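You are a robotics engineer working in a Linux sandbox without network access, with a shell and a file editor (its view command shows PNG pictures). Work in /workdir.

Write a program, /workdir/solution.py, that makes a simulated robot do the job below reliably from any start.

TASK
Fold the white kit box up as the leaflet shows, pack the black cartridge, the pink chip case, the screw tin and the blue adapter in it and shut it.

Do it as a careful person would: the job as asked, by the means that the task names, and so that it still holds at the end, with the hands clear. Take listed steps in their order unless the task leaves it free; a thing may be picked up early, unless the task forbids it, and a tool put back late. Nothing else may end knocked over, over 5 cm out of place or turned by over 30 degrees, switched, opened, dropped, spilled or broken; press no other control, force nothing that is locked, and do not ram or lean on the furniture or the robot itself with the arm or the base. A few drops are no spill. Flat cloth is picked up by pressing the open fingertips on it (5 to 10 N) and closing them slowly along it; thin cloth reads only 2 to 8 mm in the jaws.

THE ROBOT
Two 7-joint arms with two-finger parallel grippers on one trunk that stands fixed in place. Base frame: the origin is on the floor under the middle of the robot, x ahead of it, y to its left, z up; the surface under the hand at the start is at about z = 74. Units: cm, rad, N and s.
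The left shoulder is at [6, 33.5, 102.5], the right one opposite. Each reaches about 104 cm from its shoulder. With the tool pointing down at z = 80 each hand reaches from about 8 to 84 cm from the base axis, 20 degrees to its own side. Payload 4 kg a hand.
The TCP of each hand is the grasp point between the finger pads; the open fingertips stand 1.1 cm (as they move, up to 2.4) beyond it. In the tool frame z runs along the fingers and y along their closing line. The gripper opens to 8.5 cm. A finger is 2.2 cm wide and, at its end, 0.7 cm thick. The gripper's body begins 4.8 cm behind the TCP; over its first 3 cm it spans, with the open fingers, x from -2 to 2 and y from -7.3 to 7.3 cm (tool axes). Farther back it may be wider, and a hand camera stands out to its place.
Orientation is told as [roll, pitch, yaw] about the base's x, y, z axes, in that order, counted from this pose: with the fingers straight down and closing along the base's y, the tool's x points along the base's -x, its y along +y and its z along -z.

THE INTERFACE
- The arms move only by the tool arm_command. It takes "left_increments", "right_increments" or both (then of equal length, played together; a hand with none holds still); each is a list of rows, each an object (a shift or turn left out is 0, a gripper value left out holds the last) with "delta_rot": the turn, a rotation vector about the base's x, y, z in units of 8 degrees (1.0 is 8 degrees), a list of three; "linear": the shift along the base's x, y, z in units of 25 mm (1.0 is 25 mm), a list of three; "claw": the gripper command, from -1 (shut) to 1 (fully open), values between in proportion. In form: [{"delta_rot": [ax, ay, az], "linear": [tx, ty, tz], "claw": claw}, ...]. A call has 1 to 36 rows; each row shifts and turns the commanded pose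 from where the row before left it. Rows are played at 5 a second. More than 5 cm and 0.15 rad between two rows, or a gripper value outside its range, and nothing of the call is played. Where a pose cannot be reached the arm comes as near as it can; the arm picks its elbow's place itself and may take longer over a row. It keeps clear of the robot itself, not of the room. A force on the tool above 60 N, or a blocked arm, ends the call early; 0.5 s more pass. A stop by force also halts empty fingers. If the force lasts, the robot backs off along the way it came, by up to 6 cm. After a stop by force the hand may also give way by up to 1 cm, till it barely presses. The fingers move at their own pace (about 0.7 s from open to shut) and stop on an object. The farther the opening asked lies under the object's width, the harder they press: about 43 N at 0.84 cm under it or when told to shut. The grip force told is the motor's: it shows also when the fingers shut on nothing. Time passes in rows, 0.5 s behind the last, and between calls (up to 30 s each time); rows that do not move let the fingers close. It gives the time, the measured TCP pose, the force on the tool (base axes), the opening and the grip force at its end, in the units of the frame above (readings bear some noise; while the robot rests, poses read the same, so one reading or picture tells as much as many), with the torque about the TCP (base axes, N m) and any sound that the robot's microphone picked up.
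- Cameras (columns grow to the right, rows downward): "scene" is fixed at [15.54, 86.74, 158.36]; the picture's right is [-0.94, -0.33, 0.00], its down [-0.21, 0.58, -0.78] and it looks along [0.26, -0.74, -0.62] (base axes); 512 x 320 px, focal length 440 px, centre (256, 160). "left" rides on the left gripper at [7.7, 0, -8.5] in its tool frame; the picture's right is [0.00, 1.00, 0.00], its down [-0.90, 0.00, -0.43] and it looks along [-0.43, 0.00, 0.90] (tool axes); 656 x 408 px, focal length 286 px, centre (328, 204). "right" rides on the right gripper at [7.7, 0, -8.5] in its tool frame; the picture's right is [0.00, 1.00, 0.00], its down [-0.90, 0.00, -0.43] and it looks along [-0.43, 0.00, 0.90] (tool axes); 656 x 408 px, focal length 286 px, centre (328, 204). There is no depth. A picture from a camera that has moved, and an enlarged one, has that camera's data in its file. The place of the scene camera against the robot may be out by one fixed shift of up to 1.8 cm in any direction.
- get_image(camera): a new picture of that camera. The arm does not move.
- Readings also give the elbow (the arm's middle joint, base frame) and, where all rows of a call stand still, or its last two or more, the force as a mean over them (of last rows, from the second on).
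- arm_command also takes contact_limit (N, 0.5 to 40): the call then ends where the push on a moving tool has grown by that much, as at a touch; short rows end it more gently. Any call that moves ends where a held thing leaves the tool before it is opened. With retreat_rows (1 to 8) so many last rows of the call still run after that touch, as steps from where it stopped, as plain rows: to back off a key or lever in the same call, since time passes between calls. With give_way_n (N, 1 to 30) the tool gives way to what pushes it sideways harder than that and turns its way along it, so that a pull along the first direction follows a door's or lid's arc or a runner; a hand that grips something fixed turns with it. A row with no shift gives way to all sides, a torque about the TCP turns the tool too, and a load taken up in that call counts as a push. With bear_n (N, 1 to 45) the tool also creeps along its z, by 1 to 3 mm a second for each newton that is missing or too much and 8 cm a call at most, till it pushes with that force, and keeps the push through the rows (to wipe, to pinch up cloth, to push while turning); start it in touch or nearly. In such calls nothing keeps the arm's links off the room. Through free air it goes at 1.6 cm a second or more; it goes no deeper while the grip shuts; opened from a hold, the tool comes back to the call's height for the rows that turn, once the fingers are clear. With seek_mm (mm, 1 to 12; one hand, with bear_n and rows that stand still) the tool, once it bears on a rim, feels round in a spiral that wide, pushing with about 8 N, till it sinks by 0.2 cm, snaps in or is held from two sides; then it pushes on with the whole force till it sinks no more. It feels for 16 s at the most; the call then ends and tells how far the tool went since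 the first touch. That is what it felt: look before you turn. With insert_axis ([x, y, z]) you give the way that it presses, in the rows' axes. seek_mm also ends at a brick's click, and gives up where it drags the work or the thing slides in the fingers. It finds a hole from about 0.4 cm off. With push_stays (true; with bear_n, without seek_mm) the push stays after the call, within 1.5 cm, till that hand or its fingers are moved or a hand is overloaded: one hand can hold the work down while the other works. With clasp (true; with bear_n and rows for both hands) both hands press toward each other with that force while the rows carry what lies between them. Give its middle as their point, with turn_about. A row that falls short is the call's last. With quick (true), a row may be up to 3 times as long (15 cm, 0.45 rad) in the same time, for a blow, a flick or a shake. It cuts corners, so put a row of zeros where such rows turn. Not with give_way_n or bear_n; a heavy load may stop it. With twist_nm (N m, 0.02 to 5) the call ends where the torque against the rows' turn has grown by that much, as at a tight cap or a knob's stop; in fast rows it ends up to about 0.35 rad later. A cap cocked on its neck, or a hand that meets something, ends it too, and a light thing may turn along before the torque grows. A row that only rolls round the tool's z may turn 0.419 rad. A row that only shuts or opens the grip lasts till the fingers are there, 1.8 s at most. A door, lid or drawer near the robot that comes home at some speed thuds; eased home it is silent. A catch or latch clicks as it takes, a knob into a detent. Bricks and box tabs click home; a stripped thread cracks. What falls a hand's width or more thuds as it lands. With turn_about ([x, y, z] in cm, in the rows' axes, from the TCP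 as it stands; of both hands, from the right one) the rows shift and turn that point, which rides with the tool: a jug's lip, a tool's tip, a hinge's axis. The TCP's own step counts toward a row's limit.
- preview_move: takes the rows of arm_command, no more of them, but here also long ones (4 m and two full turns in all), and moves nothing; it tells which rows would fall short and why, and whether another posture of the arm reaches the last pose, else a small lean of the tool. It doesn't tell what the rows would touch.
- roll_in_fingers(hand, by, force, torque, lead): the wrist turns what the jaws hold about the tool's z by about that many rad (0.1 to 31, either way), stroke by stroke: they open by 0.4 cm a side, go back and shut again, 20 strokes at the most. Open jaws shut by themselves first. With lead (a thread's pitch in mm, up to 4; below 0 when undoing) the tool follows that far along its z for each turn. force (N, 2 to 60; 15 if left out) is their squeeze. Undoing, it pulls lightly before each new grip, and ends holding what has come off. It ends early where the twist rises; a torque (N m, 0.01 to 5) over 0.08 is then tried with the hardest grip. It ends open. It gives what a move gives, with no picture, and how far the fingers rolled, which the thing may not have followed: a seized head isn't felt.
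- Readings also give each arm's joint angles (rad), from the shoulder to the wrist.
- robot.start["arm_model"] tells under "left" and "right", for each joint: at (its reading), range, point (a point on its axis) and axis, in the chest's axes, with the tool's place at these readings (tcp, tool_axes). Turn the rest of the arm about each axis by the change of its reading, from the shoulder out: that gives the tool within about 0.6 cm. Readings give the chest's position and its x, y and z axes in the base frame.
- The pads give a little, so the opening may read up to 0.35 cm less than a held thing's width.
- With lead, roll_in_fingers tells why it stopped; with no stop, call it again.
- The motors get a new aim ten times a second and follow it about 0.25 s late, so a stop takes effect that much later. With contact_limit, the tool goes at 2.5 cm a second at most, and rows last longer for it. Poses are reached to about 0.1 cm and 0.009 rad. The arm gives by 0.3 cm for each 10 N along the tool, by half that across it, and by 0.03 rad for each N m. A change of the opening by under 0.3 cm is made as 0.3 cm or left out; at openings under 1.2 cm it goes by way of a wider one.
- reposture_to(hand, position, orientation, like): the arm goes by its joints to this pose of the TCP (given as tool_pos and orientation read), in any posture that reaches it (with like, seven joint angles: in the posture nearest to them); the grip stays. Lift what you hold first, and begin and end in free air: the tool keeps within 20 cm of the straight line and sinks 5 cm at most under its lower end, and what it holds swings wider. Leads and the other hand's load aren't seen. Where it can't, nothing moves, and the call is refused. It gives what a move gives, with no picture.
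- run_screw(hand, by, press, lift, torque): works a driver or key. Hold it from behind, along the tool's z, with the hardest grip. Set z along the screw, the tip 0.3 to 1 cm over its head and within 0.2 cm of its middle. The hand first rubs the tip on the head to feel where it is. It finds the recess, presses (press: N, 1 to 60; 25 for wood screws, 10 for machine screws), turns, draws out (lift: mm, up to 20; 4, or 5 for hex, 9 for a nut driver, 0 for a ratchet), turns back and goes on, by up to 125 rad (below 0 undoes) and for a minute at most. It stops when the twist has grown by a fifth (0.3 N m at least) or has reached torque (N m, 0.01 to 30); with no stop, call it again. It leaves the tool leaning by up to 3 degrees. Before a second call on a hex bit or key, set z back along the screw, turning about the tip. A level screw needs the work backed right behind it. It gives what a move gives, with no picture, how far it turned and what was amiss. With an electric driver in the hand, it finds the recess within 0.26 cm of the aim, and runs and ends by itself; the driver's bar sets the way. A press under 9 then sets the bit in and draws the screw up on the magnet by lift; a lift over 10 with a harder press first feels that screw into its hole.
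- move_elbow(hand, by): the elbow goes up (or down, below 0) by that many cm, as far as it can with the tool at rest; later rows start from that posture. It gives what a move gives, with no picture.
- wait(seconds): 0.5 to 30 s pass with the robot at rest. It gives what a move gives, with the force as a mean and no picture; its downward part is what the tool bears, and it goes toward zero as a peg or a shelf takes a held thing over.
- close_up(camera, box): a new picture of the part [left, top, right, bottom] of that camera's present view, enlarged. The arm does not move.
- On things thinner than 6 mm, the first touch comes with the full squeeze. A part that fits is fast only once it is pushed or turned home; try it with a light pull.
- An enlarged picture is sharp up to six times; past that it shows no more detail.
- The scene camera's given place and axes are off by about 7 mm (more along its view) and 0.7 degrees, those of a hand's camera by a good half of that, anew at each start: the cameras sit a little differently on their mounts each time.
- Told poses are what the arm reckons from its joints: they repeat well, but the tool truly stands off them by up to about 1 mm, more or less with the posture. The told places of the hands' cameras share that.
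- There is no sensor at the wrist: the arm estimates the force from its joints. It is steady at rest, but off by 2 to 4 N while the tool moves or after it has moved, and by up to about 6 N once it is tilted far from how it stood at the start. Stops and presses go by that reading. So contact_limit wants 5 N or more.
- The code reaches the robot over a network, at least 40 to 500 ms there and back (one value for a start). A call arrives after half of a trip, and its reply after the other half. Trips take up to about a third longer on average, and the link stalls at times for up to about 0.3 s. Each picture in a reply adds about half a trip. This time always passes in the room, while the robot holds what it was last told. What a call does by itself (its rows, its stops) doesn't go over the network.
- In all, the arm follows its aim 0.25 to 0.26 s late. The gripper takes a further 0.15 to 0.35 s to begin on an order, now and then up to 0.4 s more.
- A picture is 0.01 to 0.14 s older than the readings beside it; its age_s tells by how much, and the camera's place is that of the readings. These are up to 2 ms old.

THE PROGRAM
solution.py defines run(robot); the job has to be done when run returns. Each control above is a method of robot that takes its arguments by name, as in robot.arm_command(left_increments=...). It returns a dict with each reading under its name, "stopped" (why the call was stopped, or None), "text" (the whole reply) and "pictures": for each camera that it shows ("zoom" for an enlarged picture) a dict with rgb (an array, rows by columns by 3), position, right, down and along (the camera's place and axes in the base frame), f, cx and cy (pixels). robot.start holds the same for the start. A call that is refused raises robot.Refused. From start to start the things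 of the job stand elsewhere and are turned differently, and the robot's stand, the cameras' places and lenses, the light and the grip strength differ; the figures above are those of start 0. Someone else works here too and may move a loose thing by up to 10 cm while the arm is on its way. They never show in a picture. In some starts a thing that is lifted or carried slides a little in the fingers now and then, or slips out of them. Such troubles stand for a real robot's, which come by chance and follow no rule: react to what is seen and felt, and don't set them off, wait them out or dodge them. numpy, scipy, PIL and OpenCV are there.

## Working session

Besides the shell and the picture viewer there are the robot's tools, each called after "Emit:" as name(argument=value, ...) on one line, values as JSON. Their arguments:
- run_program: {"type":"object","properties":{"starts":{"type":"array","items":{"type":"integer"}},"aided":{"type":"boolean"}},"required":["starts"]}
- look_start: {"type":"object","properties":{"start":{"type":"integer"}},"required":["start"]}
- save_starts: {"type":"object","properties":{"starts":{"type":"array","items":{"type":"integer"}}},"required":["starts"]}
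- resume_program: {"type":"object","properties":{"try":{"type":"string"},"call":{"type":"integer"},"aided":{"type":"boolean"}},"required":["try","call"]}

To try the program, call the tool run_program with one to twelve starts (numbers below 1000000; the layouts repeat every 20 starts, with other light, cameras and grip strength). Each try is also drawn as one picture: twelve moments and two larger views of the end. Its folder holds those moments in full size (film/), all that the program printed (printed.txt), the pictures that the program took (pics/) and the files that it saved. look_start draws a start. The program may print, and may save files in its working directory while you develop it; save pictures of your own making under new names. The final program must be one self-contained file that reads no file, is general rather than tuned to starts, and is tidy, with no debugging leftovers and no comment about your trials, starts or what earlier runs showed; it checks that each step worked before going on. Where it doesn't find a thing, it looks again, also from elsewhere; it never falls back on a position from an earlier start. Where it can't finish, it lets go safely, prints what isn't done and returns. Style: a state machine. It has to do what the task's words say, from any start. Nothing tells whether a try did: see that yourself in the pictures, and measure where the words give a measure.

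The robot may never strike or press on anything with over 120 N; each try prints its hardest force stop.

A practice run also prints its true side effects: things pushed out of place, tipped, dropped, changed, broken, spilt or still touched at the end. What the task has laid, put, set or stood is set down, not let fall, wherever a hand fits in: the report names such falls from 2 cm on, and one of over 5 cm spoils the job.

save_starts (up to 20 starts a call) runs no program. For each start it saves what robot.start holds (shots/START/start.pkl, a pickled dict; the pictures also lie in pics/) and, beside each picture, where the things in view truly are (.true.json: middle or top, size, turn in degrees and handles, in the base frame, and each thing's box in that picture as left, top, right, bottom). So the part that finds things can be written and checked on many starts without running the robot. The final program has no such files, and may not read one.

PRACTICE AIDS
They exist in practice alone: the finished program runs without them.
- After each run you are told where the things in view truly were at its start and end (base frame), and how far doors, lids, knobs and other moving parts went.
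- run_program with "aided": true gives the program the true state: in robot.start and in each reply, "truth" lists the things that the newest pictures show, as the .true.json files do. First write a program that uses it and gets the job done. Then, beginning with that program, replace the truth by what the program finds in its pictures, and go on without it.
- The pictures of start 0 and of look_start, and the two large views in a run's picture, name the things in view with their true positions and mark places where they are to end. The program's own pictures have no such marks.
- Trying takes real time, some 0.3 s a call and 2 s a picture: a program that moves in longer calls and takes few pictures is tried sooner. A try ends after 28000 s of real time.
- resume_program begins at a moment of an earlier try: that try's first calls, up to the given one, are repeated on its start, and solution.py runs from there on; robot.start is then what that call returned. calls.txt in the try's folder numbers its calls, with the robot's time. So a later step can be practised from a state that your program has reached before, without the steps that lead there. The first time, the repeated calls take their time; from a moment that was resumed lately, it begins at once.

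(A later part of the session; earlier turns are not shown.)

```bash
cd /workdir && sed -n 1300,1720p solution.py
```

```text
        cost = 0.1 * length(steps[:, :2]) + 0.04 * np.abs(steps[:, 2]) - stays
        cost += 3 * sum(np.maximum(self.effort(goals, name).min(0) - 0.5 - 0.5 * stays, 0) for name in lines)
        feet = box.points()
        feet = feet[feet[:, 2] < 0.5][::6, :2]
        cost += 5 * np.maximum(self.table.front - placed(goals[:, None], feet)[..., 0].min(1), 0) * ~stays
        cost += sum((20.0 if name in shunned else 4.0) * self.in_the_way(name, goals, finger_area) for name in self.parts)
        cost += sum(10 * np.maximum(7.5 - area_distance(TRAY_AREA, local(goals, self.parts[name])), 0) for name in shunned)
        best = np.union1d(np.argsort(cost)[:1500], np.flatnonzero(stays))
        covered = [(goals[best], footprint(box) + HAND_AREA[:1 + box.lid_down()] * int(box.front_locked())),
                   (box.pose + steps[best] / 2, footprint(box))]
        cost = cost[best] + sum(0.7 * self.table.taken(placed(poses[:, None], area_points(area))).sum(1)
                                for poses, area in covered)
        cost, best = np.sort(cost)[:40], best[np.argsort(cost)[:40]]
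        cost += [self.awkwardness(*self.slide(goal)[:2]) for goal in goals[best]] * ~stays[best]
        return goals[best[cost.argmin()]]

    def slide(self, goal):
        """The hand that takes the box by a wall, its poses on the way to the goal, and its opening when shut."""
        if self.box.front_locked():
            walls, gap = [(FRONT_RIM[0], 0, 90)], 0.85
        else:
            standing = [side for side in HANDS if self.box.angle[side + ' side'] > 70] or HANDS
            walls, gap = [(0, SIDE[side] * FLOOR_V, 0) for side in standing], 0.1
        poses = np.linspace(self.box.pose, goal, 6)
        options = [(hand, line_pose(poses, wall, 0, 2.6, facing=facing))
                   for hand, wall, facing in product(HANDS, walls, (0, 180))]
        hand, path = min(options, key=lambda option: self.awkwardness(*option) - 0.002 * SIDE[option[0]] * option[1][0, 1])
        path[:, 5] = 3.8
        return hand, path, gap

    def obstacles(self, name):
        """Points on all that stands near a part or the box, but for that part."""
        box, things = self.box, self.table.things
        near = np.minimum(length(things[:, :2] - self.parts[name][:2]), length(things[:, :2] - box.pose[:2])) < 25
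        return np.concatenate([placed(box.pose, box.points()), things[near]]
                              + [part_outline(other, part) for other, part in self.parts.items() if other != name])

    def way(self, name, hand, grip, goals, points):
        """The best way for a held part, low over the table and between these points, to one of the goals: (cost, poses)."""
        (u, v), pose = local(self.box.pose, grip), self.box.pose
        back = 36 if self.box.lid_down() else 21
        front = -14 if self.box.front_locked() else -23
        detours = [[]] + [detour for side in (1, -1) for detour in (
            [(u, 15 * side)], [(u, 20 * side)], [(back, 19 * side)], [(front, 15 * side)],
            [(back, v), (back, 19 * side)], [(front, v), (front, 15 * side)])]
        options = []
        for goal, detour, lift in product(goals, detours, (1.0, 2.7)):
            corners = [grip[:2]] + [placed(pose, corner) for corner in detour] + [goal]
            way = np.array([altered(grip, x=x, y=y, z=grip[2] + lift) for x, y in corners])
            distance = length(np.diff(corners, axis=0)).sum()
            options.append((self.awkwardness(hand, way) + 0.02 * distance + 0.2 * (lift - 1), way))
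        best = np.inf, None
        for cost, way in sorted(options, key=lambda option: option[0]):
            if cost < best[0]:
                cost += 5 * max(0.8 - clearance(along_path(way, 2)[1:], points, PARTS[name][0][1]).min(), 0)
                best = min(best, (cost, way), key=lambda option: option[0])
        return best

    def gates(self):
        return placed(self.box.pose, GATES)

    def hidden(self, name, pose):
        """Whether the box hides a part from the camera of a hand in this pose."""
        return hidden_by_box(self.box, camera_of(pose), part_outline(name, self.parts[name])).mean() > 0.1

    def grip(self, name, goals, for_packing):
        """The best way to take a part that is to go to one of these goals: (cost, hand, pose, width gripped)."""
        box, part, points = self.box, self.parts[name], self.obstacles(name)
        options = []
        for width, grips in upright_grips(name, part, for_packing):
            rooms = np.minimum(clearance(grips, points), 0.6)
            for hand, lean in product(HANDS, (0,) if for_packing else (0, -15, -30, 15)):
                grip = grips[rooms.argmax()] + [0, 0, FINGER * abs(sin(lean)), 0, lean, 0]
                cost = 10 * (0.6 - rooms.max()) + 0.1 * abs(lean) + 0.02 * max(SIDE[hand] * (box.pose[1] - part[1]), 0)
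                cost += for_packing * (self.awkwardness(hand, line_pose(box.pose, (*PARTS[name][1], 180), 0, 6))
                                       + 0.001 * abs(wrap(grip[3] - box.pose[2] - 180)))
                cost += 2 * self.hidden(name, altered(grip, z=grip[2] + 2.2))
                options.append((cost, self.awkwardness(hand, grip), hand, grip, width))
        best = np.inf,
        for cost, least, hand, grip, width in sorted(options, key=lambda option: option[0] + option[1])[:10]:
            if cost + least < best[0]:
                cost += self.way(name, hand, altered(grip, gap=width - 0.9), goals, points)[0]
                best = min(best, (cost, hand, grip, width), key=lambda option: option[0])
        return best

    def slot(self, name):
        """The part's place in the box: its own, or the nearest one with room if that is taken."""
        (width, size, _), slot = PARTS[name]
        pose = self.box.pose
        spots = slot + np.stack(np.meshgrid(np.arange(-7, 7.1, 0.25), np.arange(-8, 8.1, 0.25)), -1).reshape(-1, 2)
        spots = spots[(np.abs(spots[:, 0] - 0.3) + size / 2 < 6.2) & (np.abs(spots[:, 1]) + width / 2 < 5.6)]
        poses = np.c_[placed(pose, spots), np.tile([GRIP_HEIGHT + CARD, pose[2] + 180, 0, width], (len(spots), 1))]
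        others = [part_outline(other, part) for other, part in self.parts.items() if other != name]
        room = clearance(poses, np.concatenate(others), size) if others else 1
        return poses[np.argmin(length(spots - slot) + 10 * np.maximum(0.6 - room, 0)), :2]

    def parking(self, name, goal):
        """The nearest free spot for a part, clear of the work that is still to come with the box at this goal."""
        box, part = self.box, self.parts[name]
        offsets = np.stack(np.meshgrid(*[np.arange(-30, 30.1, 1.0)] * 2), -1).reshape(-1, 2)
        spots = part[:2] + offsets
        fingers = LID_FINGER_AREA + (SIDE_FINGER_AREA + FRONT_FINGER_AREA) * (not box.front_locked())
        room = [area_distance(footprint(box), local(pose, spots)) for pose in np.linspace(box.pose, goal, 5)]
        room += [area_distance(fingers, local(goal, spots)), spots[:, 0] - self.table.front + 1]
        room += [length(spots - pose[:2]) - 5 for other, pose in self.parts.items() if other != name]
        cost = length(offsets) + 30 * np.maximum(4.5 - np.min(room, 0), 0)
        cost += 10 * self.table.taken(spots[:, None] + area_points([(-4, 4, 4)])).sum(1)
        cost += 20 * (local(goal, spots)[:, 1] * local(box.pose, part)[1] < 0)
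        cost += 10 * np.min([self.arms.strain(hand, np.c_[spots + [2, 0], np.zeros((len(spots), 4))]) for hand in HANDS], 0)
        return spots[cost.argmin()]


# ------------------------------------------------------------------------------------- folding

def rim(size, angle):
    """(along, z) of a panel's outer face, `size` from its crease, at this angle."""
    return size * heading(angle) + CARD / 2 * heading(angle - 90) + [0, CARD / 2]


class Stance:
    """Both hands, shut, on a line across a crease: one pushes from outside, one holds the box.

    A hand is led by the lower edge of the face that it turns to the other hand, through points
    (distance along the line, height, lean, distance to the left of the line).
    """

    def __init__(self, arms, box, name, pusher):
        self.arms, self.box, self.name, self.line = arms, box, name, LINES[name][0]
        self.pusher, self.holder = pusher, OTHER[pusher]
        self.frame = box.pose.copy()
        self.shift = self.table = 0.0       # what the pusher has felt of the true edge and table
        self.ground = 0.0                   # the height to which it has to be sent to touch the table
        self.above = self.hold = self.idle = None

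    @property
    def outward(self):
        return np.r_[heading(self.frame[2] + self.line[2]), 0]

    def pose(self, hand, along, z, lean=0.0, across=0.0):
        sign = 1 if hand == self.pusher else -1
        z = max(z - FINGER * sin(lean), FINGER * abs(sin(lean)) + min(z, -0.03)) + self.ground * (sign > 0)
        return line_pose(self.frame, self.line, along + self.shift + sign * FINGER * cos(lean), z, lean, across,
                         90 - 90 * sign)

    def lead(self, hand, points, step=0.6, dwell=0.0, touch=None):
        if self.arms.move({hand: [self.pose(hand, *point) for point in points]}, step, dwell, touch):
            raise Trouble('a finger has caught on the box')

    def push(self, points, counter=0.0, step=0.6, dwell=0.0):
        """Lead the pusher, while the holder bears `counter` cm against it to keep the box in place."""
        holds = [self.hold + np.r_[amount * self.outward, 0, 0, 0] for amount in np.broadcast_to(counter, len(points))]
        self.arms.move({self.pusher: [self.pose(self.pusher, *point) for point in points], self.holder: holds}, step, dwell)

    def lag(self):
        """How far the pusher is kept outside the place that it was sent to."""
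        return (self.arms.tip(self.pusher) - self.arms.pose[self.pusher][:3]) @ self.outward

    def rise(self):
        return self.arms.tip(self.pusher)[2] - self.table

    def span(self):
        return (self.arms.tip(self.pusher) - self.arms.tip(self.holder)) @ self.outward

    def load(self, hand):
        return self.arms.force(hand) - self.idle[hand]

    def approach(self, pusher_at, holder_at, height=HOVER):
        self.hover(self.pose(self.pusher, pusher_at, height), self.pose(self.holder, holder_at, height), height)

    def hover(self, pusher_pose, holder_pose, height):
        self.above = {self.pusher: pusher_pose, self.holder: holder_pose}
        self.arms.travel(self.above, height, np.mean([pose[1] for pose in self.above.values()]))

    def withdraw(self, height):
        """Go back up to where the hands came from, and open the fingers so that the cameras see between them."""
        self.arms.lift(HOVER)
        paths = {hand: [within_reach(hand, altered(pose, z=height, gap=FULL_GAP))] for hand, pose in self.above.items()}
        self.arms.move(paths, dwell=0.8, exact=False)

    def descend(self, pusher_point, holder_point):
        """Come down to these points, in the box's frame as it has last been seen."""
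        self.frame = self.box.pose.copy()
        self.come_down(self.pose(self.pusher, *pusher_point), self.pose(self.holder, *holder_point))

    def come_down(self, pusher_pose, holder_pose):
        goals = {self.pusher: pusher_pose, self.holder: holder_pose}
        self.arms.move({hand: [altered(goal, z=goal[2] + 4)] for hand, goal in goals.items()})
        self.arms.lower(goals, touch=14)
        self.idle = {hand: self.arms.force(hand) for hand in HANDS}

    def bear_down(self, force, pusher_at=None):
        """Press the box onto the table with the holder; the pusher feels for the table meanwhile."""
        now = self.arms.pose[self.holder]
        touching = CARD + FINGER * sin(now[4])
        self.hold = altered(now, z=touching - force / 19)
        paths = {self.holder: [self.hold]}
        if pusher_at is not None:
            paths[self.pusher] = [self.pose(self.pusher, pusher_at, -0.4)]
        self.arms.move(paths, step=0.5, dwell=0.4)
        felt = self.load(self.holder)[2]
        if felt < 0.4 * force:
            raise Trouble('the holding hand does not bear on the box')
        self.hold[2] = touching - force / 19 * np.clip(force / felt, 0.75, 1.5)
        if pusher_at is not None:
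            self.table = self.ground = min(self.arms.tip(self.pusher)[2], 0.05)
            if self.arms.tip(self.pusher)[2] > 0.3:
                raise Trouble('the pushing hand stands on something')

    def skim(self, along):
        """Slide the pusher to this place, and send it lower until it does touch the table there."""
        for _ in range(4):
            self.push([(along, 0)], step=0.4, dwell=0.2)
            if self.rise() < 0.05 or self.ground < -0.5:
                return
            self.ground -= min(self.rise(), 0.25)

    def feel_edge(self, edge):
        """Slide the pusher against the blank's edge and take over where it really is."""
        for depth in (0.7, 1.3):
            self.skim(edge + 0.6)
            self.push([(edge - depth, 0)], 0.4, step=0.4, dwell=0.2)
            if self.lag() > 0.35:
                self.shift += self.lag() - depth
                return
        raise Trouble('the edge of the blank is not where it was seen')

    def lift_edge(self, crease, size, angle, dwell, eased=1.5):
        """Press against the edge of a flat panel and take it up by friction, pressing harder each time that it slips.

        `eased` is how far the pusher is sent past the edge once that is off the table. Returns the
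        span of the hands while the panel lay flat.
        """
        self.feel_edge(crease + size)
        angles = np.linspace(0, angle, 9)[1:]
        sink = 0.2 + 2 * np.clip(self.rise(), 0, 0.25)      # in some postures the tip rides up under load
        for more in (0.0, 0.25, 0.5):
            if sink + more > 0.35:
                self.push([(crease + size + 0.5, 0), (crease + size + 0.4, -0.2)], step=0.4, dwell=0.2)
            self.push([(crease + size - 1.5 - more, -sink - more)], 0.55 * (1.5 + more), step=0.4, dwell=0.2)
            flat = self.span()
            depths = np.interp(angles, [3, 10], [1.5 + more, eased + more])
            self.push([rim(size, a) + [crease - depth, -0.05] for a, depth in zip(angles, depths)], 0.5 * depths,
                      step=0.5, dwell=dwell)
            if self.lag() > 0.2:
                return flat
            self.let_down(crease, size, angle)
        raise Trouble('the edge of the blank slips off the finger')

    def let_down(self, crease, size, angle):
        """Let a lifted edge spring back, and wait outside it."""
        self.push([rim(size, 0.8 * angle) + [crease + 0.2, 0], rim(size, 0.4 * angle) + [crease + 1.1, 0],
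                   (crease + size + 1.1, 0)], step=0.9)

    def fold_side(self):
        """Fold a side up from its present angle, and so far over that it springs back to its place."""
        size, angle, over = SIDE_HEIGHT, self.box.angle[self.name], 157
        if angle < 12:
            self.lift_edge(0, size, 40, 0.8)
            self.let_down(0, size, 40)
            angle = 16
        low = size * sin(16)
        angles = np.linspace(min(angle, 85), 90, 8)
        firm = np.interp(angles, [30, 70], [1.0, 0.4])
        start = rim(size, angles[0]) - [0, low]
        self.push([start + [0.6, 0]] + [rim(size, a) - [f, low] for a, f in zip(angles, firm)], np.r_[0, firm / 2])
        self.push([rim(size - low, a) for a in np.linspace(100, over, 6)], dwell=4.0)
        self.push([rim(size - low, a) for a in np.linspace(over, 100, 4)] + [(2.8, size - 0.7), (2.8, 8)], step=1.2)

    def fold_ear(self, end, side_angle):
        """Swing in the ear at one end (1 or -1) of a standing side."""
        def behind(angle, height=1.45):
            reach, normal = np.interp(angle, [60, 130], [4.3, 3.7]), np.abs(heading(angle))
            clear = CARD / 2 + max(normal @ [FINGER, 0.65], normal @ [0.72, 1.25])
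            along = 1.3 * cos(side_angle) - reach * sin(angle) + clear * cos(angle)
            return along - FINGER, height, 8, end * (EAR_U + reach * cos(angle) + clear * sin(angle))
        self.push([behind(-25, 8), behind(-25, 8), behind(-25, 2)], step=3.5)
        self.push([behind(a) for a in np.linspace(0, 147, 11)], step=1.3, dwell=2.4)
        self.push([behind(a) for a in np.linspace(125, 50, 4)] + [behind(50, 8)], step=2.2)

    def crease_wall_top(self):
        """Lift the front edge, then push it in by a measured way: any less breaks no crease, any more the wrong one."""
        size = WALL + WALL_TOP + INNER_WALL
        flat = self.lift_edge(FLOOR_U, size, 24, 0.2, eased=1.0)
        for _ in range(9):
            if flat - self.span() > 1.28:
                break
            self.arms.move({self.pusher: [self.arms.pose[self.pusher] - np.r_[0.15 * self.outward, 0, 0, 0]]}, dwell=0.4)
        self.let_down(FLOOR_U, size, 24)

    def curl_front_wall(self):
        """Raise the front wall, with its inner half curled over ahead of it."""
        edge = FLOOR_U + WALL + WALL_TOP + INNER_WALL
        self.push([(edge, 0), (edge - 0.8, 0)], [0, 0.4], step=0.4, dwell=0.2)
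        # For each leg: the depth of the push, and keys of front wall's angle, curl and reach on the inner wall.
        legs = [(0.85, [(0, 20, 2.0), (0, 30, 2.4), (0, 40, 2.6), (0, 50, 2.7)]),
                (0.7, [(2, 60, 2.6), (4, 70, 2.6), (8, 78, 2.6)]),
                (0.5, [(15, 80, 2.5), (25, 82, 2.5), (35, 84, 2.5)]),
                (0.2, [(45, 85, 2.6), (55, 87, 2.6), (65, 89, 2.6), (74, 92, 2.6)])]
        for depth, keys in legs:
            self.push([np.array(curl_point(*key)) - [depth, 0] for key in keys], 0.7 * (depth - 0.2), dwell=0.2)

    def draw(self, points, counter, step, dwell):
        """Lead the pusher by the lower edge of its outer face, and let it lean inward."""
        self.push([(along - 2 * FINGER, z, -lean) for along, z, lean in points], -counter, step, dwell)

    def turn_inner_wall_down(self):
        """Press the inner wall level onto the ears, then slide in along it and turn it down behind them."""
        for along in (7.55, 8.0, 8.45):     # a wall that leans inward binds on the sides, and its top does not turn
            self.draw([(along, 4.3, 0)], 0, 0.5, 0.4)
            if self.rise() < 4.9:
                break
        self.draw([(7.2, 4.45, 0), (4.7, 4.4, 0), (4.3, 3.2, 0), (4.4, 2.0, 0)], 0.1, 0.6, 0.2)

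    def right_front_wall(self):
        """Stand up a curled front wall that has sprung back, flatten its top and follow its inner half down."""
        self.lead(self.pusher, [(12, 2.6), (9.3, 3.5, 10), (8.3, 4.0, 22)], dwell=0.2)
        self.lead(self.pusher, [(8.0, 4.7, 22), (7.5, 5.3, 22), (6.4, 5.45, 22)], 0.3, 0.2, touch=9)
        self.push([(6.0, 4.7, 12), (5.9, 4.2, 0)], 0.1, step=0.3, dwell=0.8)
        self.draw([(7.0, 4.3, 0), (6.0, 4.0, 0), (5.2, 3.3, 0), (4.7, 2.0, 0)], 0.1, 0.4, 0.2)

    def lock_front_wall(self):
        """Draw the inner wall forward until its tabs are over their slots, and press its top home."""
        self.hold[2] -= 0.45
        self.draw([(4.9, 1.1, 0), (5.4, 0.7, 0)], 0.6, 0.5, 0.8)
        self.draw([(6.2, 0.65, 4)], 0.9, 0.3, 0.6)
        ground = self.ground
        for more in (0.0, 0.4):
            for along, counter in ((7.0, 1.2), (7.8, 1.5), (8.4, 1.7), (9.0, 1.85)):
                self.draw([(along + more, 0.65, 8)], counter + more / 3, 0.3, 0.6)
                self.ground = ground - 0.6 * max(self.arms.tip(self.pusher)[2] - self.arms.pose[self.pusher][2], 0)
            self.ground = ground
            self.draw([(5.5, 0.7, 8)], 0.3, 0.5, 0.2)
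            if self.arms.clicks >= TABS:
                break
        self.hold[2] += 0.45
        self.draw([(5.0, 7.0, 0), (8.1, 5.5, 0)], 0.3, 1.0, 0.2)
        self.draw([(8.1, 3.5, 0)], 0.3, 0.3, 0.6)
        self.draw([(8.1, 8.0, 0)], 0.0, 1.0, 0.0)

    def brace(self):
        """Set the holder on the front wall's rim, so that the tray neither slides nor tips."""
        self.lead(self.holder, [(-6.85, 4.95, 30), (-6.35, 3.95, 30)], step=0.5, dwell=0.4)
        if self.load(self.holder)[2] < 8:
            raise Trouble('the bracing hand has missed the front wall')

    def release_brace(self):
        self.lead(self.holder, [(-7.25, 5.15, 30), (-8.5, 7.0, 25), (-11.5, 8.0, 5)], step=1.0)

    def behind_lid(self, points, step=0.6, dwell=0.0, touch=None):
        """Lead the pusher through pairs of (u, z) and lean."""
        self.lead(self.pusher, [(*point, lean) for point, lean in points], step, dwell, touch)

    def tilt_lid(self, lid, flap):
        """Swing the lid up by the flap's edge, from these present angles, and let it come back: it then stays half open."""
        def edge(slope, bend, depth=0.3):
            back = min(0.15 * slope, 7.5)
            return flap_edge(back, slope - back, bend) - low * heading(max(slope + bend, 90)) - [depth, 0], 0
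        low = min(flap_edge(0, lid, flap)[1] - 0.05, 1.7)
        slopes = np.linspace(lid, 86, 13)
        bends = np.maximum(np.interp(slopes, [12, 45], [52, 28]), flap)
        bending = [edge(lid, bend) for bend in np.linspace(flap, bends[0], 4)]
        self.behind_lid([edge(lid, flap, -1.2)] + bending, 0.4, 0.2, touch=20)
        self.behind_lid(list(map(edge, slopes, bends)), 0.8, 1.0, touch=20)
        self.behind_lid([edge(slope, bends[-1], 0) for slope in np.linspace(80, 36, 6)] + [edge(32, bends[-1], -0.8)], 1.0)

    def raise_lid(self):
        """Push the half-open lid up and slide down its back to the table."""
        def corner(slope, lean):
            return lid_point(0.1 * slope, 0.9 * slope, LID + 0.15) - 1.7 * heading(90 - lean), lean
        start, lean = corner(30, 17)        # reached level: going down here, a knuckle would catch the flap's edge
        self.behind_lid([(start + [2.4, 0], 6), (start, lean)], 1.0, touch=15)
        on_face = [(lid_point(8, lid, 12), 35) for lid in (62, 69)]
        self.behind_lid([corner(42, 18), corner(52, 22), corner(60, 28)] + on_face, 1.0, 0.2)
        self.behind_lid([(lid_point(back, 76 - back, reach), 35) for back, reach in ((6, 9), (4, 6), (2, 3))], 1.0, touch=25)
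        self.behind_lid([((12.5, 0), 32), ((12.1, 0), 22)], 0.4)

    def lift_back_wall(self):
        """Take the lid's foot up by friction and let it come back: there is then room under it for the fingertip."""
        def foot(back, depth):
            return lid_point(back, 90 - back, 0.35) - [depth, 0], 22
        self.behind_lid([((11.0, 0), 22)], 0.4, 0.4)
        self.behind_lid([foot(15, 0.8), foot(25, 0.7), foot(35, 0.55), foot(46, 0.45)], 0.3, 1.6)
        self.behind_lid([foot(36, -0.1), foot(24, -0.8), ((12.3, 0), 22)], 0.5, 0.2)

    def raise_back_wall(self):
        """Stand the back wall up, with the finger's face under the corner between it and the lid."""
        def under(back, depth, lean):
            return lid_point(back, 0, 0) - 1.05 * heading(90 - lean) - [depth, 0], lean
        self.behind_lid([((10.7, 0), 22), under(32, 0.6, 24)], 0.3, 0.2)
        self.behind_lid([under(45, 0.6, 26), under(60, 0.6, 26), under(75, 0.45, 20), under(90, 0.36, 10)], dwell=3.0)
        self.behind_lid([(lid_point(70, 0, -0.8), 20), (lid_point(50, 0, -0.8), 35), ((16, 4), 35), ((17, 12), 20)], 1.0)

    def bring_lid_over(self, back, lid):
        """Push the lid over next to its crease until the back wall stands, and bear on that corner."""
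        self.behind_lid([(lid_point(back, lid, 1) + [2, 0.3], 35), (lid_point(back, lid + 6, 1), 35)], 0.8)
        keys = ((55, 48, 0.3, 35), (62, 48, 0.3, 32), (70, 48, 0.3, 30), (80, 52, 0.4, 30), (90, 52, 0.4, 30))
        self.behind_lid([(lid_point(wall, max(bend, lid), 1) - [depth, 0], lean)
                         for wall, bend, depth, lean in keys if wall > back], dwell=0.4)
        self.behind_lid([(lid_point(90, 60, 1.6) - [0.3, 0], 30)], 0.3, 0.4)
        self.roll_lid(60)

    def roll_lid(self, lid, ahead=0.5):
        """Tilt the pusher, whose end lies flat across the lid's crease, and with it the lid."""
        self.behind_lid([(lid_point(90, lid, 1.6) - [ahead, 1.25], 90 - lid)], 0.4, 0.4)

    def tuck_flap(self, rest):
        """With the holder, bend the flap in by its edge; rubbing along that edge lets the lid slide down."""
        tips = [flap_edge(90, 72, flap) for flap in np.linspace(rest, 106, 7)]
        points = [(u + CARD / 2, max(z - 1.4, FRONT_RIM[1] + 0.35)) for u, z in tips]
        self.lead(self.holder, [np.add(points[0], [-1.5, 0])] + points, 0.5, 0.2)
        self.roll_lid(83, 0.75)
        u, z = points[-1]
        self.lead(self.holder, [(u, z, 0, 2.0), (u - 0.3, z, 0, -1.0), (-7.5, 5.4, 0, -1.0), (-8, 9, 10)], 0.5)

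    def press_lid(self):
        """Press the lid home with the holder, which then is the last to let go of it."""
        self.lead(self.holder, [(-3.5, 9, 10), (-3.5, 6, 10), (-3.5, 4.5, 10)], dwell=2.0)
        self.arms.lift(HOVER, [self.pusher])
        self.lead(self.holder, [(-3.5, 7, 10), (-6, HOVER, 10)], dwell=2.0)
```

```bash
cd /workdir && sed -n 1720,2149p solution.py
```

```text
class WingStance(Stance):
    """The holder bears on the box's floor, and the other hand takes a wing of the standing lid between its fingers."""

    GRIP = 9.4      # how far from the lid's crease a wing is taken

    def on_lid(self, reach):
        """(u, z) in the middle of the lid's card, `reach` from its crease, as the lid has last been seen."""
        back, lid = self.box.angle['back wall'], self.box.angle['lid']
        return lid_point(back, lid, reach) - CARD / 2 * heading(back + lid - 90)

    def at_wing(self, u, z, angle, reach, gap, lean=SWING_LEAN):
        """The pose with a finger on each side of a wing that stands at this angle, `reach` from its crease at (u, z)."""
        side = np.sign(self.line[2])
        line = u, side * LID_V, side * (90 + angle)
        return altered(line_pose(self.box.pose, line, reach, z, lean, facing=180), gap=gap)

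    def approach_wing(self):
        u, _ = self.on_lid(self.GRIP)
        self.hover(self.at_wing(u, HIGH_HOVER, 0, 3.0, 5.0, lean=0), self.pose(self.holder, -8.2, HIGH_HOVER), HIGH_HOVER)

    def descend_to_wing(self):
        self.frame = self.box.pose.copy()
        u, z = self.on_lid(self.GRIP)
        self.come_down(self.at_wing(u, z + 5, 0, 3.0, 5.0), self.pose(self.holder, -8.2, 1.8, 25))

    def swing_wing(self):
        """Pinch the wing and turn it in, as far as the inner finger has room."""
        arms, hand, rest = self.arms, self.pusher, self.box.angle[self.name]
        (upright, _), (u, z) = self.on_lid(0), self.on_lid(self.GRIP)
        arms.lower({hand: self.at_wing(u, z, rest, 2.4, 5.0)})
        arms.move({hand: [self.at_wing(upright, z, rest, 2.4, 5.0)]})
        arms.set_gap(hand, 3.5)
        arms.set_gap(hand, 0.1)
        arms.move({hand: [self.at_wing(upright, z, angle, 2.4, 0.1) for angle in np.linspace(rest, 108, 12)]}, dwell=3.0)
        arms.move({hand: [self.at_wing(upright, z, angle, 2.4, 0.1) for angle in np.linspace(100, 66, 5)]})
        arms.set_gap(hand, 2.8)
        arms.move({hand: [self.at_wing(upright, z + 4, 66, 6.0, 2.8)]}, step=1.0)

    def press_wing(self):
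        """Slide the open fingers over the lid's edge and its half-folded wing, and press the two together."""
        def go(ahead, angle, reach, gap, dwell=0.0):
            pose = self.at_wing(u - ahead, z, angle, reach, gap, PRESS_LEAN)
            for _ in range(4):      # the robot stops each time that the card slides on the pads
                with suppress(Slip):
                    return self.arms.move({self.pusher: [pose]}, 0.5, dwell)
        u, z = self.on_lid(self.GRIP)
        self.arms.move({self.pusher: [self.at_wing(u - 1.5, z + 4, 0, 6.5, 3.6),
                                      self.at_wing(u - 1.0, z, -20, 5.0, 3.6, PRESS_LEAN)]})
        go(0.7, -20, 2.2, 3.6)
        go(0.9, -20, 0.8, 3.6)
        go(1.3, -20, 0.3, 2.7, dwell=0.6)
        go(1.4, -15, -0.5, 2.7)
        go(1.3, 0, -2.2, 2.7)
        go(0.8, 0, -2.2, 1.25, dwell=4.0)
        go(1.3, 0, -2.2, 2.8, dwell=0.4)
        go(2.0, 0, -2.2, 5.2, dwell=0.6)
        go(2.0, 0, 3.5, 5.2)
# ------------------------------------------------------------------------------------- the job

class Job:
    """The state machine. Each state does its step and names the next; `decide` goes by what is seen."""

    ATTEMPTS = {'move a part aside': 10, 'fold a side': 7, 'fold ears': 6, 'roll the front wall': 4, 'lock the tabs': 2,
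                'slide the box': 8, "lift the lid's edge": 4, 'raise the lid': 4, 'fold a wing': 8, 'pack a part': 16,
                'shut the lid': 4, 'press the lid': 3, 'survey': 12}
    # For each step: the lines that have to be in reach, and where the fingers need room.
    NEEDS = {'fold a side': ((), SIDE_FINGER_AREA), 'fold ears': (TRAY_LINES, []),
             'roll the front wall': (TRAY_LINES[2:], FRONT_FINGER_AREA), 'lock the tabs': (TRAY_LINES[2:], []),
             "lift the lid's edge": (LID_LINES, LID_FINGER_AREA), 'raise the lid': (LID_LINES[1:], LID_FINGER_AREA),
             'fold a wing': (WING_LINES, []), 'pack a part': (LID_LINES[2:], []), 'shut the lid': (LID_LINES[3:], [])}

    def __init__(self, robot):
        self.arms = Arms(robot)
        self.box = Box()
        self.eyes = Eyes(robot, self.arms, self.box)
        self.parts = self.eyes.parts
        self.plan = Planner(self.arms, self.box, self.parts, self.eyes.table)
        self.subject = None         # the panel, side, part or goal that the present state works on
        self.held = None            # (hand, part, width) while a part is in the fingers
        self.tried = dict.fromkeys([*self.ATTEMPTS, *PARTS], 0)
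        self.states = {'survey': self.survey, 'decide': self.decide, 'move a part aside': self.move_aside,
                       'slide the box': self.slide_box, 'fold a side': self.fold_side, 'fold ears': self.fold_ears,
                       'roll the front wall': self.roll_front_wall, 'lock the tabs': self.lock_tabs,
                       "lift the lid's edge": self.lift_lid_edge, 'raise the lid': self.raise_lid,
                       'fold a wing': self.fold_wing, 'pack a part': self.pack, 'shut the lid': self.shut,
                       'press the lid': self.press_lid, 'draw back': self.draw_back}

    def run(self):
        state = 'survey'
        while state != 'done':
            if state in self.ATTEMPTS:
                self.tried[state] += 1
                if self.tried[state] > self.ATTEMPTS[state]:
                    return self.give_up(state)
            try:
                state = self.states[state]()
            except Trouble as trouble:
                print(f'{state}: {trouble}')
                state = 'survey'

    # ---- what is seen, and what follows from it

    @property
    def height(self):
        return HIGH_HOVER if self.box.top() > HOVER - 3 else HOVER

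    def packed(self, name):
        return name in self.parts and self.box.holds(self.parts[name])

    def survey(self):
        """At the start, and after any trouble: free the hands and look at everything anew."""
        self.let_go()
        self.eyes.survey()
        for hand in HANDS:
            self.arms.turn_shoulder_forward(hand)
        return 'decide'

    def next_step(self):
        """The first step of the leaflet that is still to be done, and its subject."""
        angle, box = self.box.angle, self.box
        if not box.front_locked():
            for side in HANDS:
                if angle[side + ' side'] < 70:
                    return 'fold a side', side
            for side in HANDS[::-1]:
                if min(angle[side + ' front ear'], angle[side + ' back ear']) < 68:
                    return 'fold ears', side
            return 'roll the front wall', None
        if self.arms.clicks < TABS and self.tried['lock the tabs'] < self.ATTEMPTS['lock the tabs']:
            return 'lock the tabs', None
        if box.lid_down() and angle['lid flap'] < 15:
            return "lift the lid's edge", None
        if angle['back wall'] < 38:
            return 'raise the lid', None
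        for side in HANDS:
            if angle[side + ' lid wing'] < 82 and not any(map(self.packed, PARTS)):
                return 'fold a wing', side
        for name in PARTS:
            if not self.packed(name):
                return 'pack a part', name
        if not box.flap_tucked():
            return 'shut the lid', None
        return 'draw back' if box.is_shut() else 'press the lid', None

    def decide(self):
        """Choose the next step, but first make room for it and bring the box within reach."""
        state, self.subject = self.next_step()
        if state not in self.NEEDS:
            return state
        lines, finger_area = self.NEEDS[state]
        goal = self.plan.box_pose(lines, finger_area)
        hemmed = self.plan.hemmed_in()
        if any(name in hemmed for name in self.plan.blocking(goal, finger_area) + [self.subject]):
            goal = self.plan.box_pose(lines, finger_area, shunned=hemmed)
        blocking = [name for name in self.plan.blocking(goal, finger_area) if name not in hemmed]
        if not blocking and self.subject in self.parts and self.subject not in hemmed and self.plan.lies_badly(self.subject):
            blocking = [self.subject]
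        if blocking:
            self.subject = blocking[0], goal
            return 'move a part aside'
        if length(goal - self.box.pose) > 0:
            self.subject = goal
            return 'slide the box'
        return state

    def confirm(self, pose, shift=1.5, expected=None):
        """Look whether the box still lies where it was taken to be."""
        self.eyes.look(expected)
        if length(self.box.pose[:2] - pose[:2]) > shift or abs(wrap(self.box.pose[2] - pose[2])) > 4 * shift:
            raise Trouble('the box is no longer where it was')

    # ---- folding

    def stance_for(self, name):
        return Stance(self.arms, self.box, name, self.plan.pusher(name))

    def take_stance(self, name, pusher_at, holder_at, lean, force, pusher_z=0.0):
        stance = self.stance_for(name)
        stance.approach(pusher_at, holder_at)
        if name == 'front wall':
            self.arms.swing_elbow_out(stance.holder)
        self.confirm(stance.frame)
        stance.descend((pusher_at, max(pusher_z, 1.0)), (holder_at, 1.8, lean))
        stance.bear_down(force, None if pusher_z else pusher_at)
        self.confirm(stance.frame, 1.0)
        return stance

    def leave(self, stance, expected, height=HOVER + 3):
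        """Lift both hands and look at the creases that have been worked on."""
        stance.withdraw(height)
        self.eyes.look(expected)
        return 'decide'

    def fold_side(self):
        side = self.subject
        stance = self.take_stance(side + ' side', SIDE_HEIGHT + 1, -8.2, 25, 28)
        stance.fold_side()
        return self.leave(stance, {side + ' side': 82, side + ' front ear': -10, side + ' back ear': -10})

    def fold_ears(self):
        side = self.subject
        stance = self.take_stance(side + ' ears', 3.0, -8.2, 25, 22, pusher_z=6.0)
        for end, ear in ((SIDE[side], ' front ear'), (-SIDE[side], ' back ear')):
            if self.box.angle[side + ear] < 68:
                stance.fold_ear(end, self.box.angle[side + ' side'])
        return self.leave(stance, {side + ' side': 80, side + ' front ear': 82, side + ' back ear': 82})

    def roll_front_wall(self):
        stance = self.take_stance('front wall', FLOOR_U + WALL + WALL_TOP + INNER_WALL + 1, -3.5, 20, 28)
        if self.box.angle['wall top'] + self.box.angle['inner wall'] > 80:
            stance.right_front_wall()
        else:
            if self.box.front_edge_height() < 1.3:
                stance.crease_wall_top()
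            stance.curl_front_wall()
            stance.turn_inner_wall_down()
        stance.lock_front_wall()
        return self.leave(stance, LOCKED)

    def lock_tabs(self):
        """Go back to a front wall that stands rolled in, but whose tabs have not been heard to click."""
        stance = self.take_stance('front wall', 12, -3.5, 20, 28, pusher_z=7.0)
        stance.draw([(4.4, 7.0, 0), (4.4, 2.0, 0)], 0.1, 0.8, 0.2)
        stance.lock_front_wall()
        return self.leave(stance, LOCKED)

    def lift_lid_edge(self):
        """Bend the flap's edge just off the table, so that a finger can raise the lid by it."""
        stance = self.take_stance('lid flap', FLAP + 1, -8.5, 20, 24)
        stance.lift_edge(0, FLAP, 40, 1.6)
        stance.let_down(0, FLAP, 40)
        return self.leave(stance, {'lid flap': 26})

    def raise_lid(self):
        stance = self.stance_for('lid')
        stance.approach(FLAP_U + FLAP + 1, -6.85, self.height)
        self.confirm(stance.frame)
        stance.descend((FLAP_U + FLAP + 1, 1.0), (-6.85, 6.1, 30))
        stance.brace()
        slope = self.box.angle['back wall'] + self.box.angle['lid']
        if slope < 33:
            stance.tilt_lid(max(slope, 0), self.box.angle['lid flap'])
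        stance.raise_lid()
        if self.box.angle['back wall'] < 16:
            stance.lift_back_wall()
        stance.raise_back_wall()
        stance.release_brace()
        return self.leave(stance, RAISED, HIGH_HOVER)

    def fold_wing(self):
        wing = self.subject + ' lid wing'
        stance = WingStance(self.arms, self.box, wing, self.plan.pusher(wing))
        stance.approach_wing()
        self.confirm(stance.frame, expected=RAISED)
        stance.descend_to_wing()
        stance.bear_down(28)
        self.confirm(stance.frame, 1.0)
        if self.box.angle[wing] < 55:
            stance.swing_wing()
        stance.press_wing()
        return self.leave(stance, {wing: 94}, HIGH_HOVER)

    def shut(self):
        stance = self.stance_for('shutting')
        stance.approach(17, -8, HIGH_HOVER)
        self.confirm(stance.frame)
        stance.descend((14.5, 4.6, 35), (-6.85, 6.1, 30))
        stance.brace()
        self.confirm(stance.frame, 1.0)
        stance.bring_lid_over(self.box.angle['back wall'], self.box.angle['lid'])
        stance.release_brace()
        stance.roll_lid(72)
        self.box.angle.update({'back wall': 90, 'lid': 72, 'left back ear': 90, 'right back ear': 90})
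        self.confirm(stance.frame)
        stance.tuck_flap(min(self.box.angle['lid flap'], 54))
        self.box.angle['lid flap'] = 90
        self.eyes.look({'lid': 83})
        if self.box.angle['lid'] < 76:
            raise Trouble('the flap has not gone in')
        stance.press_lid()
        return self.leave(stance, SHUT, HIGH_HOVER)

    def press_lid(self):
        """Press home a lid whose flap is in, but which still stands proud."""
        stance = self.stance_for('shutting')
        stance.approach(17, -3.5, HIGH_HOVER)
        self.confirm(stance.frame, 1.0)
        stance.press_lid()
        return self.leave(stance, SHUT, HIGH_HOVER)

    def slide_box(self):
        """Take the box by a standing wall and slide it over the table."""
        arms, start = self.arms, self.box.pose.copy()
        hand, path, gap = self.plan.slide(self.subject)
        arms.travel({hand: altered(path[0], z=self.height)}, self.height, start[1])
        self.confirm(start, 0.8)
        arms.make_way(hand, path)
        arms.lower({hand: path[0]})
        arms.set_gap(hand, gap)
        try:
            arms.move({hand: [altered(pose, gap=gap) for pose in path]}, step=1.0, turn=2.5, dwell=0.4)
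        finally:
            turn = arms.pose[hand][3] - path[0][3]
            self.eyes.move_box(np.r_[placed([*arms.pose[hand][:2], turn], start[:2] - path[0][:2]), start[2] + wrap(turn)])
        arms.set_gap(hand, path[-1][5])
        return self.look_back(hand)

    # ---- the parts

    def aim(self, hand, name, grip):
        """Look at a part from close by and set the grip on it."""
        self.eyes.look()
        if name not in self.eyes.in_sight and not self.plan.hidden(name, self.arms.pose[hand]):
            raise Trouble(f'the {name} is not in sight')
        aimed = follow_part(grip, name, self.parts[name])
        if length(aimed[:2] - grip[:2]) > 2 or abs(wrap(aimed[3] - grip[3])) > 15:
            raise Trouble(f'the {name} is no longer where it was')
        return aimed

    def pick(self, name, goals, for_packing):
        """Go to a part, look at it once more from close by, take it and bring it low over the table to one of the goals."""
        arms, height = self.arms, self.height
        _, hand, grip, width = self.plan.grip(name, goals, for_packing)
        arms.travel({hand: altered(grip, z=height)}, height, self.box.pose[1])
        arms.lower({hand: altered(grip, z=7.0)}, touch=14)
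        grip = self.aim(hand, name, grip)
        arms.lower({hand: altered(grip, z=grip[2] + 2.2)})
        grip = self.aim(hand, name, grip)
        arms.lower({hand: grip})
        arms.set_gap(hand, width - 1.0)
        way = self.plan.way(name, hand, arms.pose[hand], goals, self.plan.obstacles(name))[1]
        self.held = hand, name, width
        del self.parts[name]
        gripped, = self.eyes.views([hand])
        self.carry(way)
        return hand, gripped

    def carry(self, path):
        hand, name, width = self.held
        if self.arms.gap(hand) > width - 0.6:
            self.arms.make_way(hand, path)
            self.arms.move({hand: path}, step=2.0, dwell=0.2)
        if abs(self.arms.gap(hand) - width + 0.1) > 0.4:
            raise Trouble(f'the {name} is not in the fingers')

    def set_down(self):
        """Lower what is held until it bears, open the fingers a little and draw them out."""
        arms, (hand, name, width) = self.arms, self.held
        pose = arms.pose[hand]
        if arms.gap(hand) > width - 0.6:
            self.parts[name] = np.r_[pose[:2], pose[3] + 90 * (width > PARTS[name][0][0])]
            lowest = GRIP_HEIGHT + FINGER * abs(sin(pose[4])) + CARD * self.packed(name) - 0.2
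            arms.move({hand: [altered(pose, z=lowest)]}, step=0.5, dwell=0.2, touch=8, exact=False)
            arms.set_gap(hand, max(arms.gap(hand), width) + 0.8)
        self.held = None
        arms.move({hand: [altered(arms.pose[hand], z=max(arms.pose[hand][2], 3.5))]}, step=1.0, exact=False)

    def move_aside(self):
        name, goal = self.subject
        hand, _ = self.pick(name, [self.plan.parking(name, goal)], False)
        self.set_down()
        return self.look_back(hand)

    def pack(self):
        name, arms, box = self.subject, self.arms, self.box
        if name not in self.parts:
            print(f'The {name} is not in sight.')
            return 'survey'
        hand, gripped = self.pick(name, self.plan.gates(), True)
        gate = arms.pose[hand]
        turn = arms.roll_to(hand, altered(gate, azimuth=box.pose[2] + 180))
        turned = [altered(gate, azimuth=gate[3] + share * turn) for share in (0.5, 1)]
        self.carry(turned + [altered(turned[-1], z=LOOKING_HEIGHT)])
        self.confirm(box.pose.copy(), 3)
        sag = self.eyes.sag(name, gripped)
        self.tried[name] += 1
        if sag > 0.75 and self.tried[name] < 4:
            raise Trouble(f'the {name} has slid in the fingers')
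        self.carry_in(sag)
        self.set_down()
        return self.look_back(hand)

    def carry_in(self, sag):
        """Take the held part over the wall to its place; back again if the box is then not where it was."""
        (hand, name, _), pose = self.held, self.box.pose.copy()
        outside, slot = altered(self.arms.pose[hand], z=CROSSING_HEIGHT + sag), self.plan.slot(name)
        self.carry([outside, altered(outside, x=slot[0], y=slot[1], azimuth=pose[2] + 180)])
        try:
            self.confirm(pose, 0.7)
        except Trouble:
            self.carry([outside])
            raise

    def look_back(self, hand):
        self.arms.lift(self.height, [hand])
        self.eyes.look()
        return 'decide'

    # ---- the end

    def draw_back(self):
        self.arms.lift(HIGH_HOVER)
        print('The box is folded, packed and shut.')
        return 'done'

    def let_go(self):
        """Set down whatever a hand holds, and open a hand that is shut on the box."""
        if self.held:
            self.set_down()
        for hand in HANDS:
            if 0 < self.arms.pose[hand][5] < 1:
                self.arms.set_gap(hand, 3.0)

    def give_up(self, state):
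        try:
            self.let_go()
            self.arms.lift(HIGH_HOVER)
        except Trouble as trouble:
            print(f'The hands could not be drawn back: {trouble}')
        if self.box.pose is None:
            print('Not done: the box was not found, so nothing is folded, packed or shut.')
            return
        missing = [name for name in PARTS if not self.packed(name)]
        print(f"Not done: gave up at '{state}'. The next step would be to {self.next_step()[0]}; "
              f"not packed: {', '.join(missing) or 'nothing'}; the lid is {'' if self.box.is_shut() else 'not '}shut.")


def run(robot):
    Job(robot).run()
```

```bash
cd /workdir && cat build; ls src; for f in src/[1-7]*.py; do echo "== $f"; head -3 $f | cut -c1-60; done
```

```text
#!/bin/bash
# ./build final | stub | dev  [extra file]
cd /workdir
case $1 in
 final) cat src/[1-7]_*.py > solution.py;;
 stub) (cat src/[1-35-7]_*.py; echo "VERBOSE=${V:-0}; STOP=None"; cat src/stub.py src/dev.py $2) > solution.py;;
 dev) (cat src/[1-7]_*.py; echo "VERBOSE=${V:-0}; STOP=None"; cat src/dev.py $2) > solution.py;;
esac
python3 -m py_compile solution.py && python3 -c "import solution"
1_base.py
2_arms.py
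3_box.py
4_eyes.py
5_plan.py
6_stance.py
7_job.py
dev.py
stub.py
== src/1_base.py
"""Fold the flat kit box, pack its four parts and shut it.

Lengths are in cm, angles in degrees, heights above the tabl
== src/2_arms.py
# ----------------------------------------------------------

FINGER = 1.1            # half the width of a finger
== src/3_box.py
# ----------------------------------------------------------

CARD = 0.3              # thickness of the card
== src/4_eyes.py
# ----------------------------------------------------------

WOOD = (0.26, -0.40)    # usual log(red / green) and log(blu
== src/5_plan.py
# ----------------------------------------------------------

HOVER = 12.0            # fingertips travel at this height w
== src/6_stance.py
# ----------------------------------------------------------

def rim(size, angle):
== src/7_job.py
# ----------------------------------------------------------

class Job:
```

```bash
cd /workdir && python3 - <<'E'
import re
s=open('build').read()
s=s.replace(' final) cat src/[1-7]_*.py > solution.py;;',
 ''' final) python3 -c "import glob; open('solution.py','w').write('\\n\\n\\n'.join(open(f).read().strip('\\n') for f in sorted(glob.glob('src/[1-7]_*.py')))+'\\n')";;''')
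open('build','w').write(s)
E
./build final && wc -l solution.py && grep -n -B3 -A2 '^# -----' solution.py | cut -c1-80 | head -60; grep -n -i -E 'truth|trial[^s_ )\]]|debug|start [0-9]|open\(|TODO' solution.py; awk 'length>130' solution.py | wc -l; python3 -m pyflakes solution.py 2>&1 | head; cp solution.py keep/solution104.py; rm -rf keep/src104; cp -r src keep/src104; md5sum solution.py
```

```text
2155 solution.py
68-    return placed(pose * [0, 0, -1], offset)
69-
70-
71:# ---------------------------------------------------------------------------
72-
73-FINGER = 1.1            # half the width of a finger
--
343-            self.move({hand: [path[-1]] for hand, path in paths.items()}, dw
344-
345-
346:# --------------------------------------------------------------------------
347-
348-CARD = 0.3              # thickness of the card
--
485-GRIP_HEIGHT = 0.5       # of the fingertips above a part's foot
486-
487-
488:# --------------------------------------------------------------------------
489-
490-WOOD = (0.26, -0.40)    # usual log(red / green) and log(blue / green) of th
--
1130-        return sags[np.argmax(likeness) if max(likeness) > 0.5 else -1]
1131-
1132-
1133:# -------------------------------------------------------------------------
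1134-
1135-HOVER = 12.0            # fingertips travel at this height while the lid is
--
1413-        return spots[cost.argmin()]
1414-
1415-
1416:# -------------------------------------------------------------------------
1417-
1418-def rim(size, angle):
--
1781-        go(2.0, 0, 3.5, 5.2)
1782-
1783-
1784:# -------------------------------------------------------------------------
1785-
1786-class Job:
0
python3.13: No module named pyflakes
a41be49114c7a9ba9910cca48dd295d0  solution.py
```

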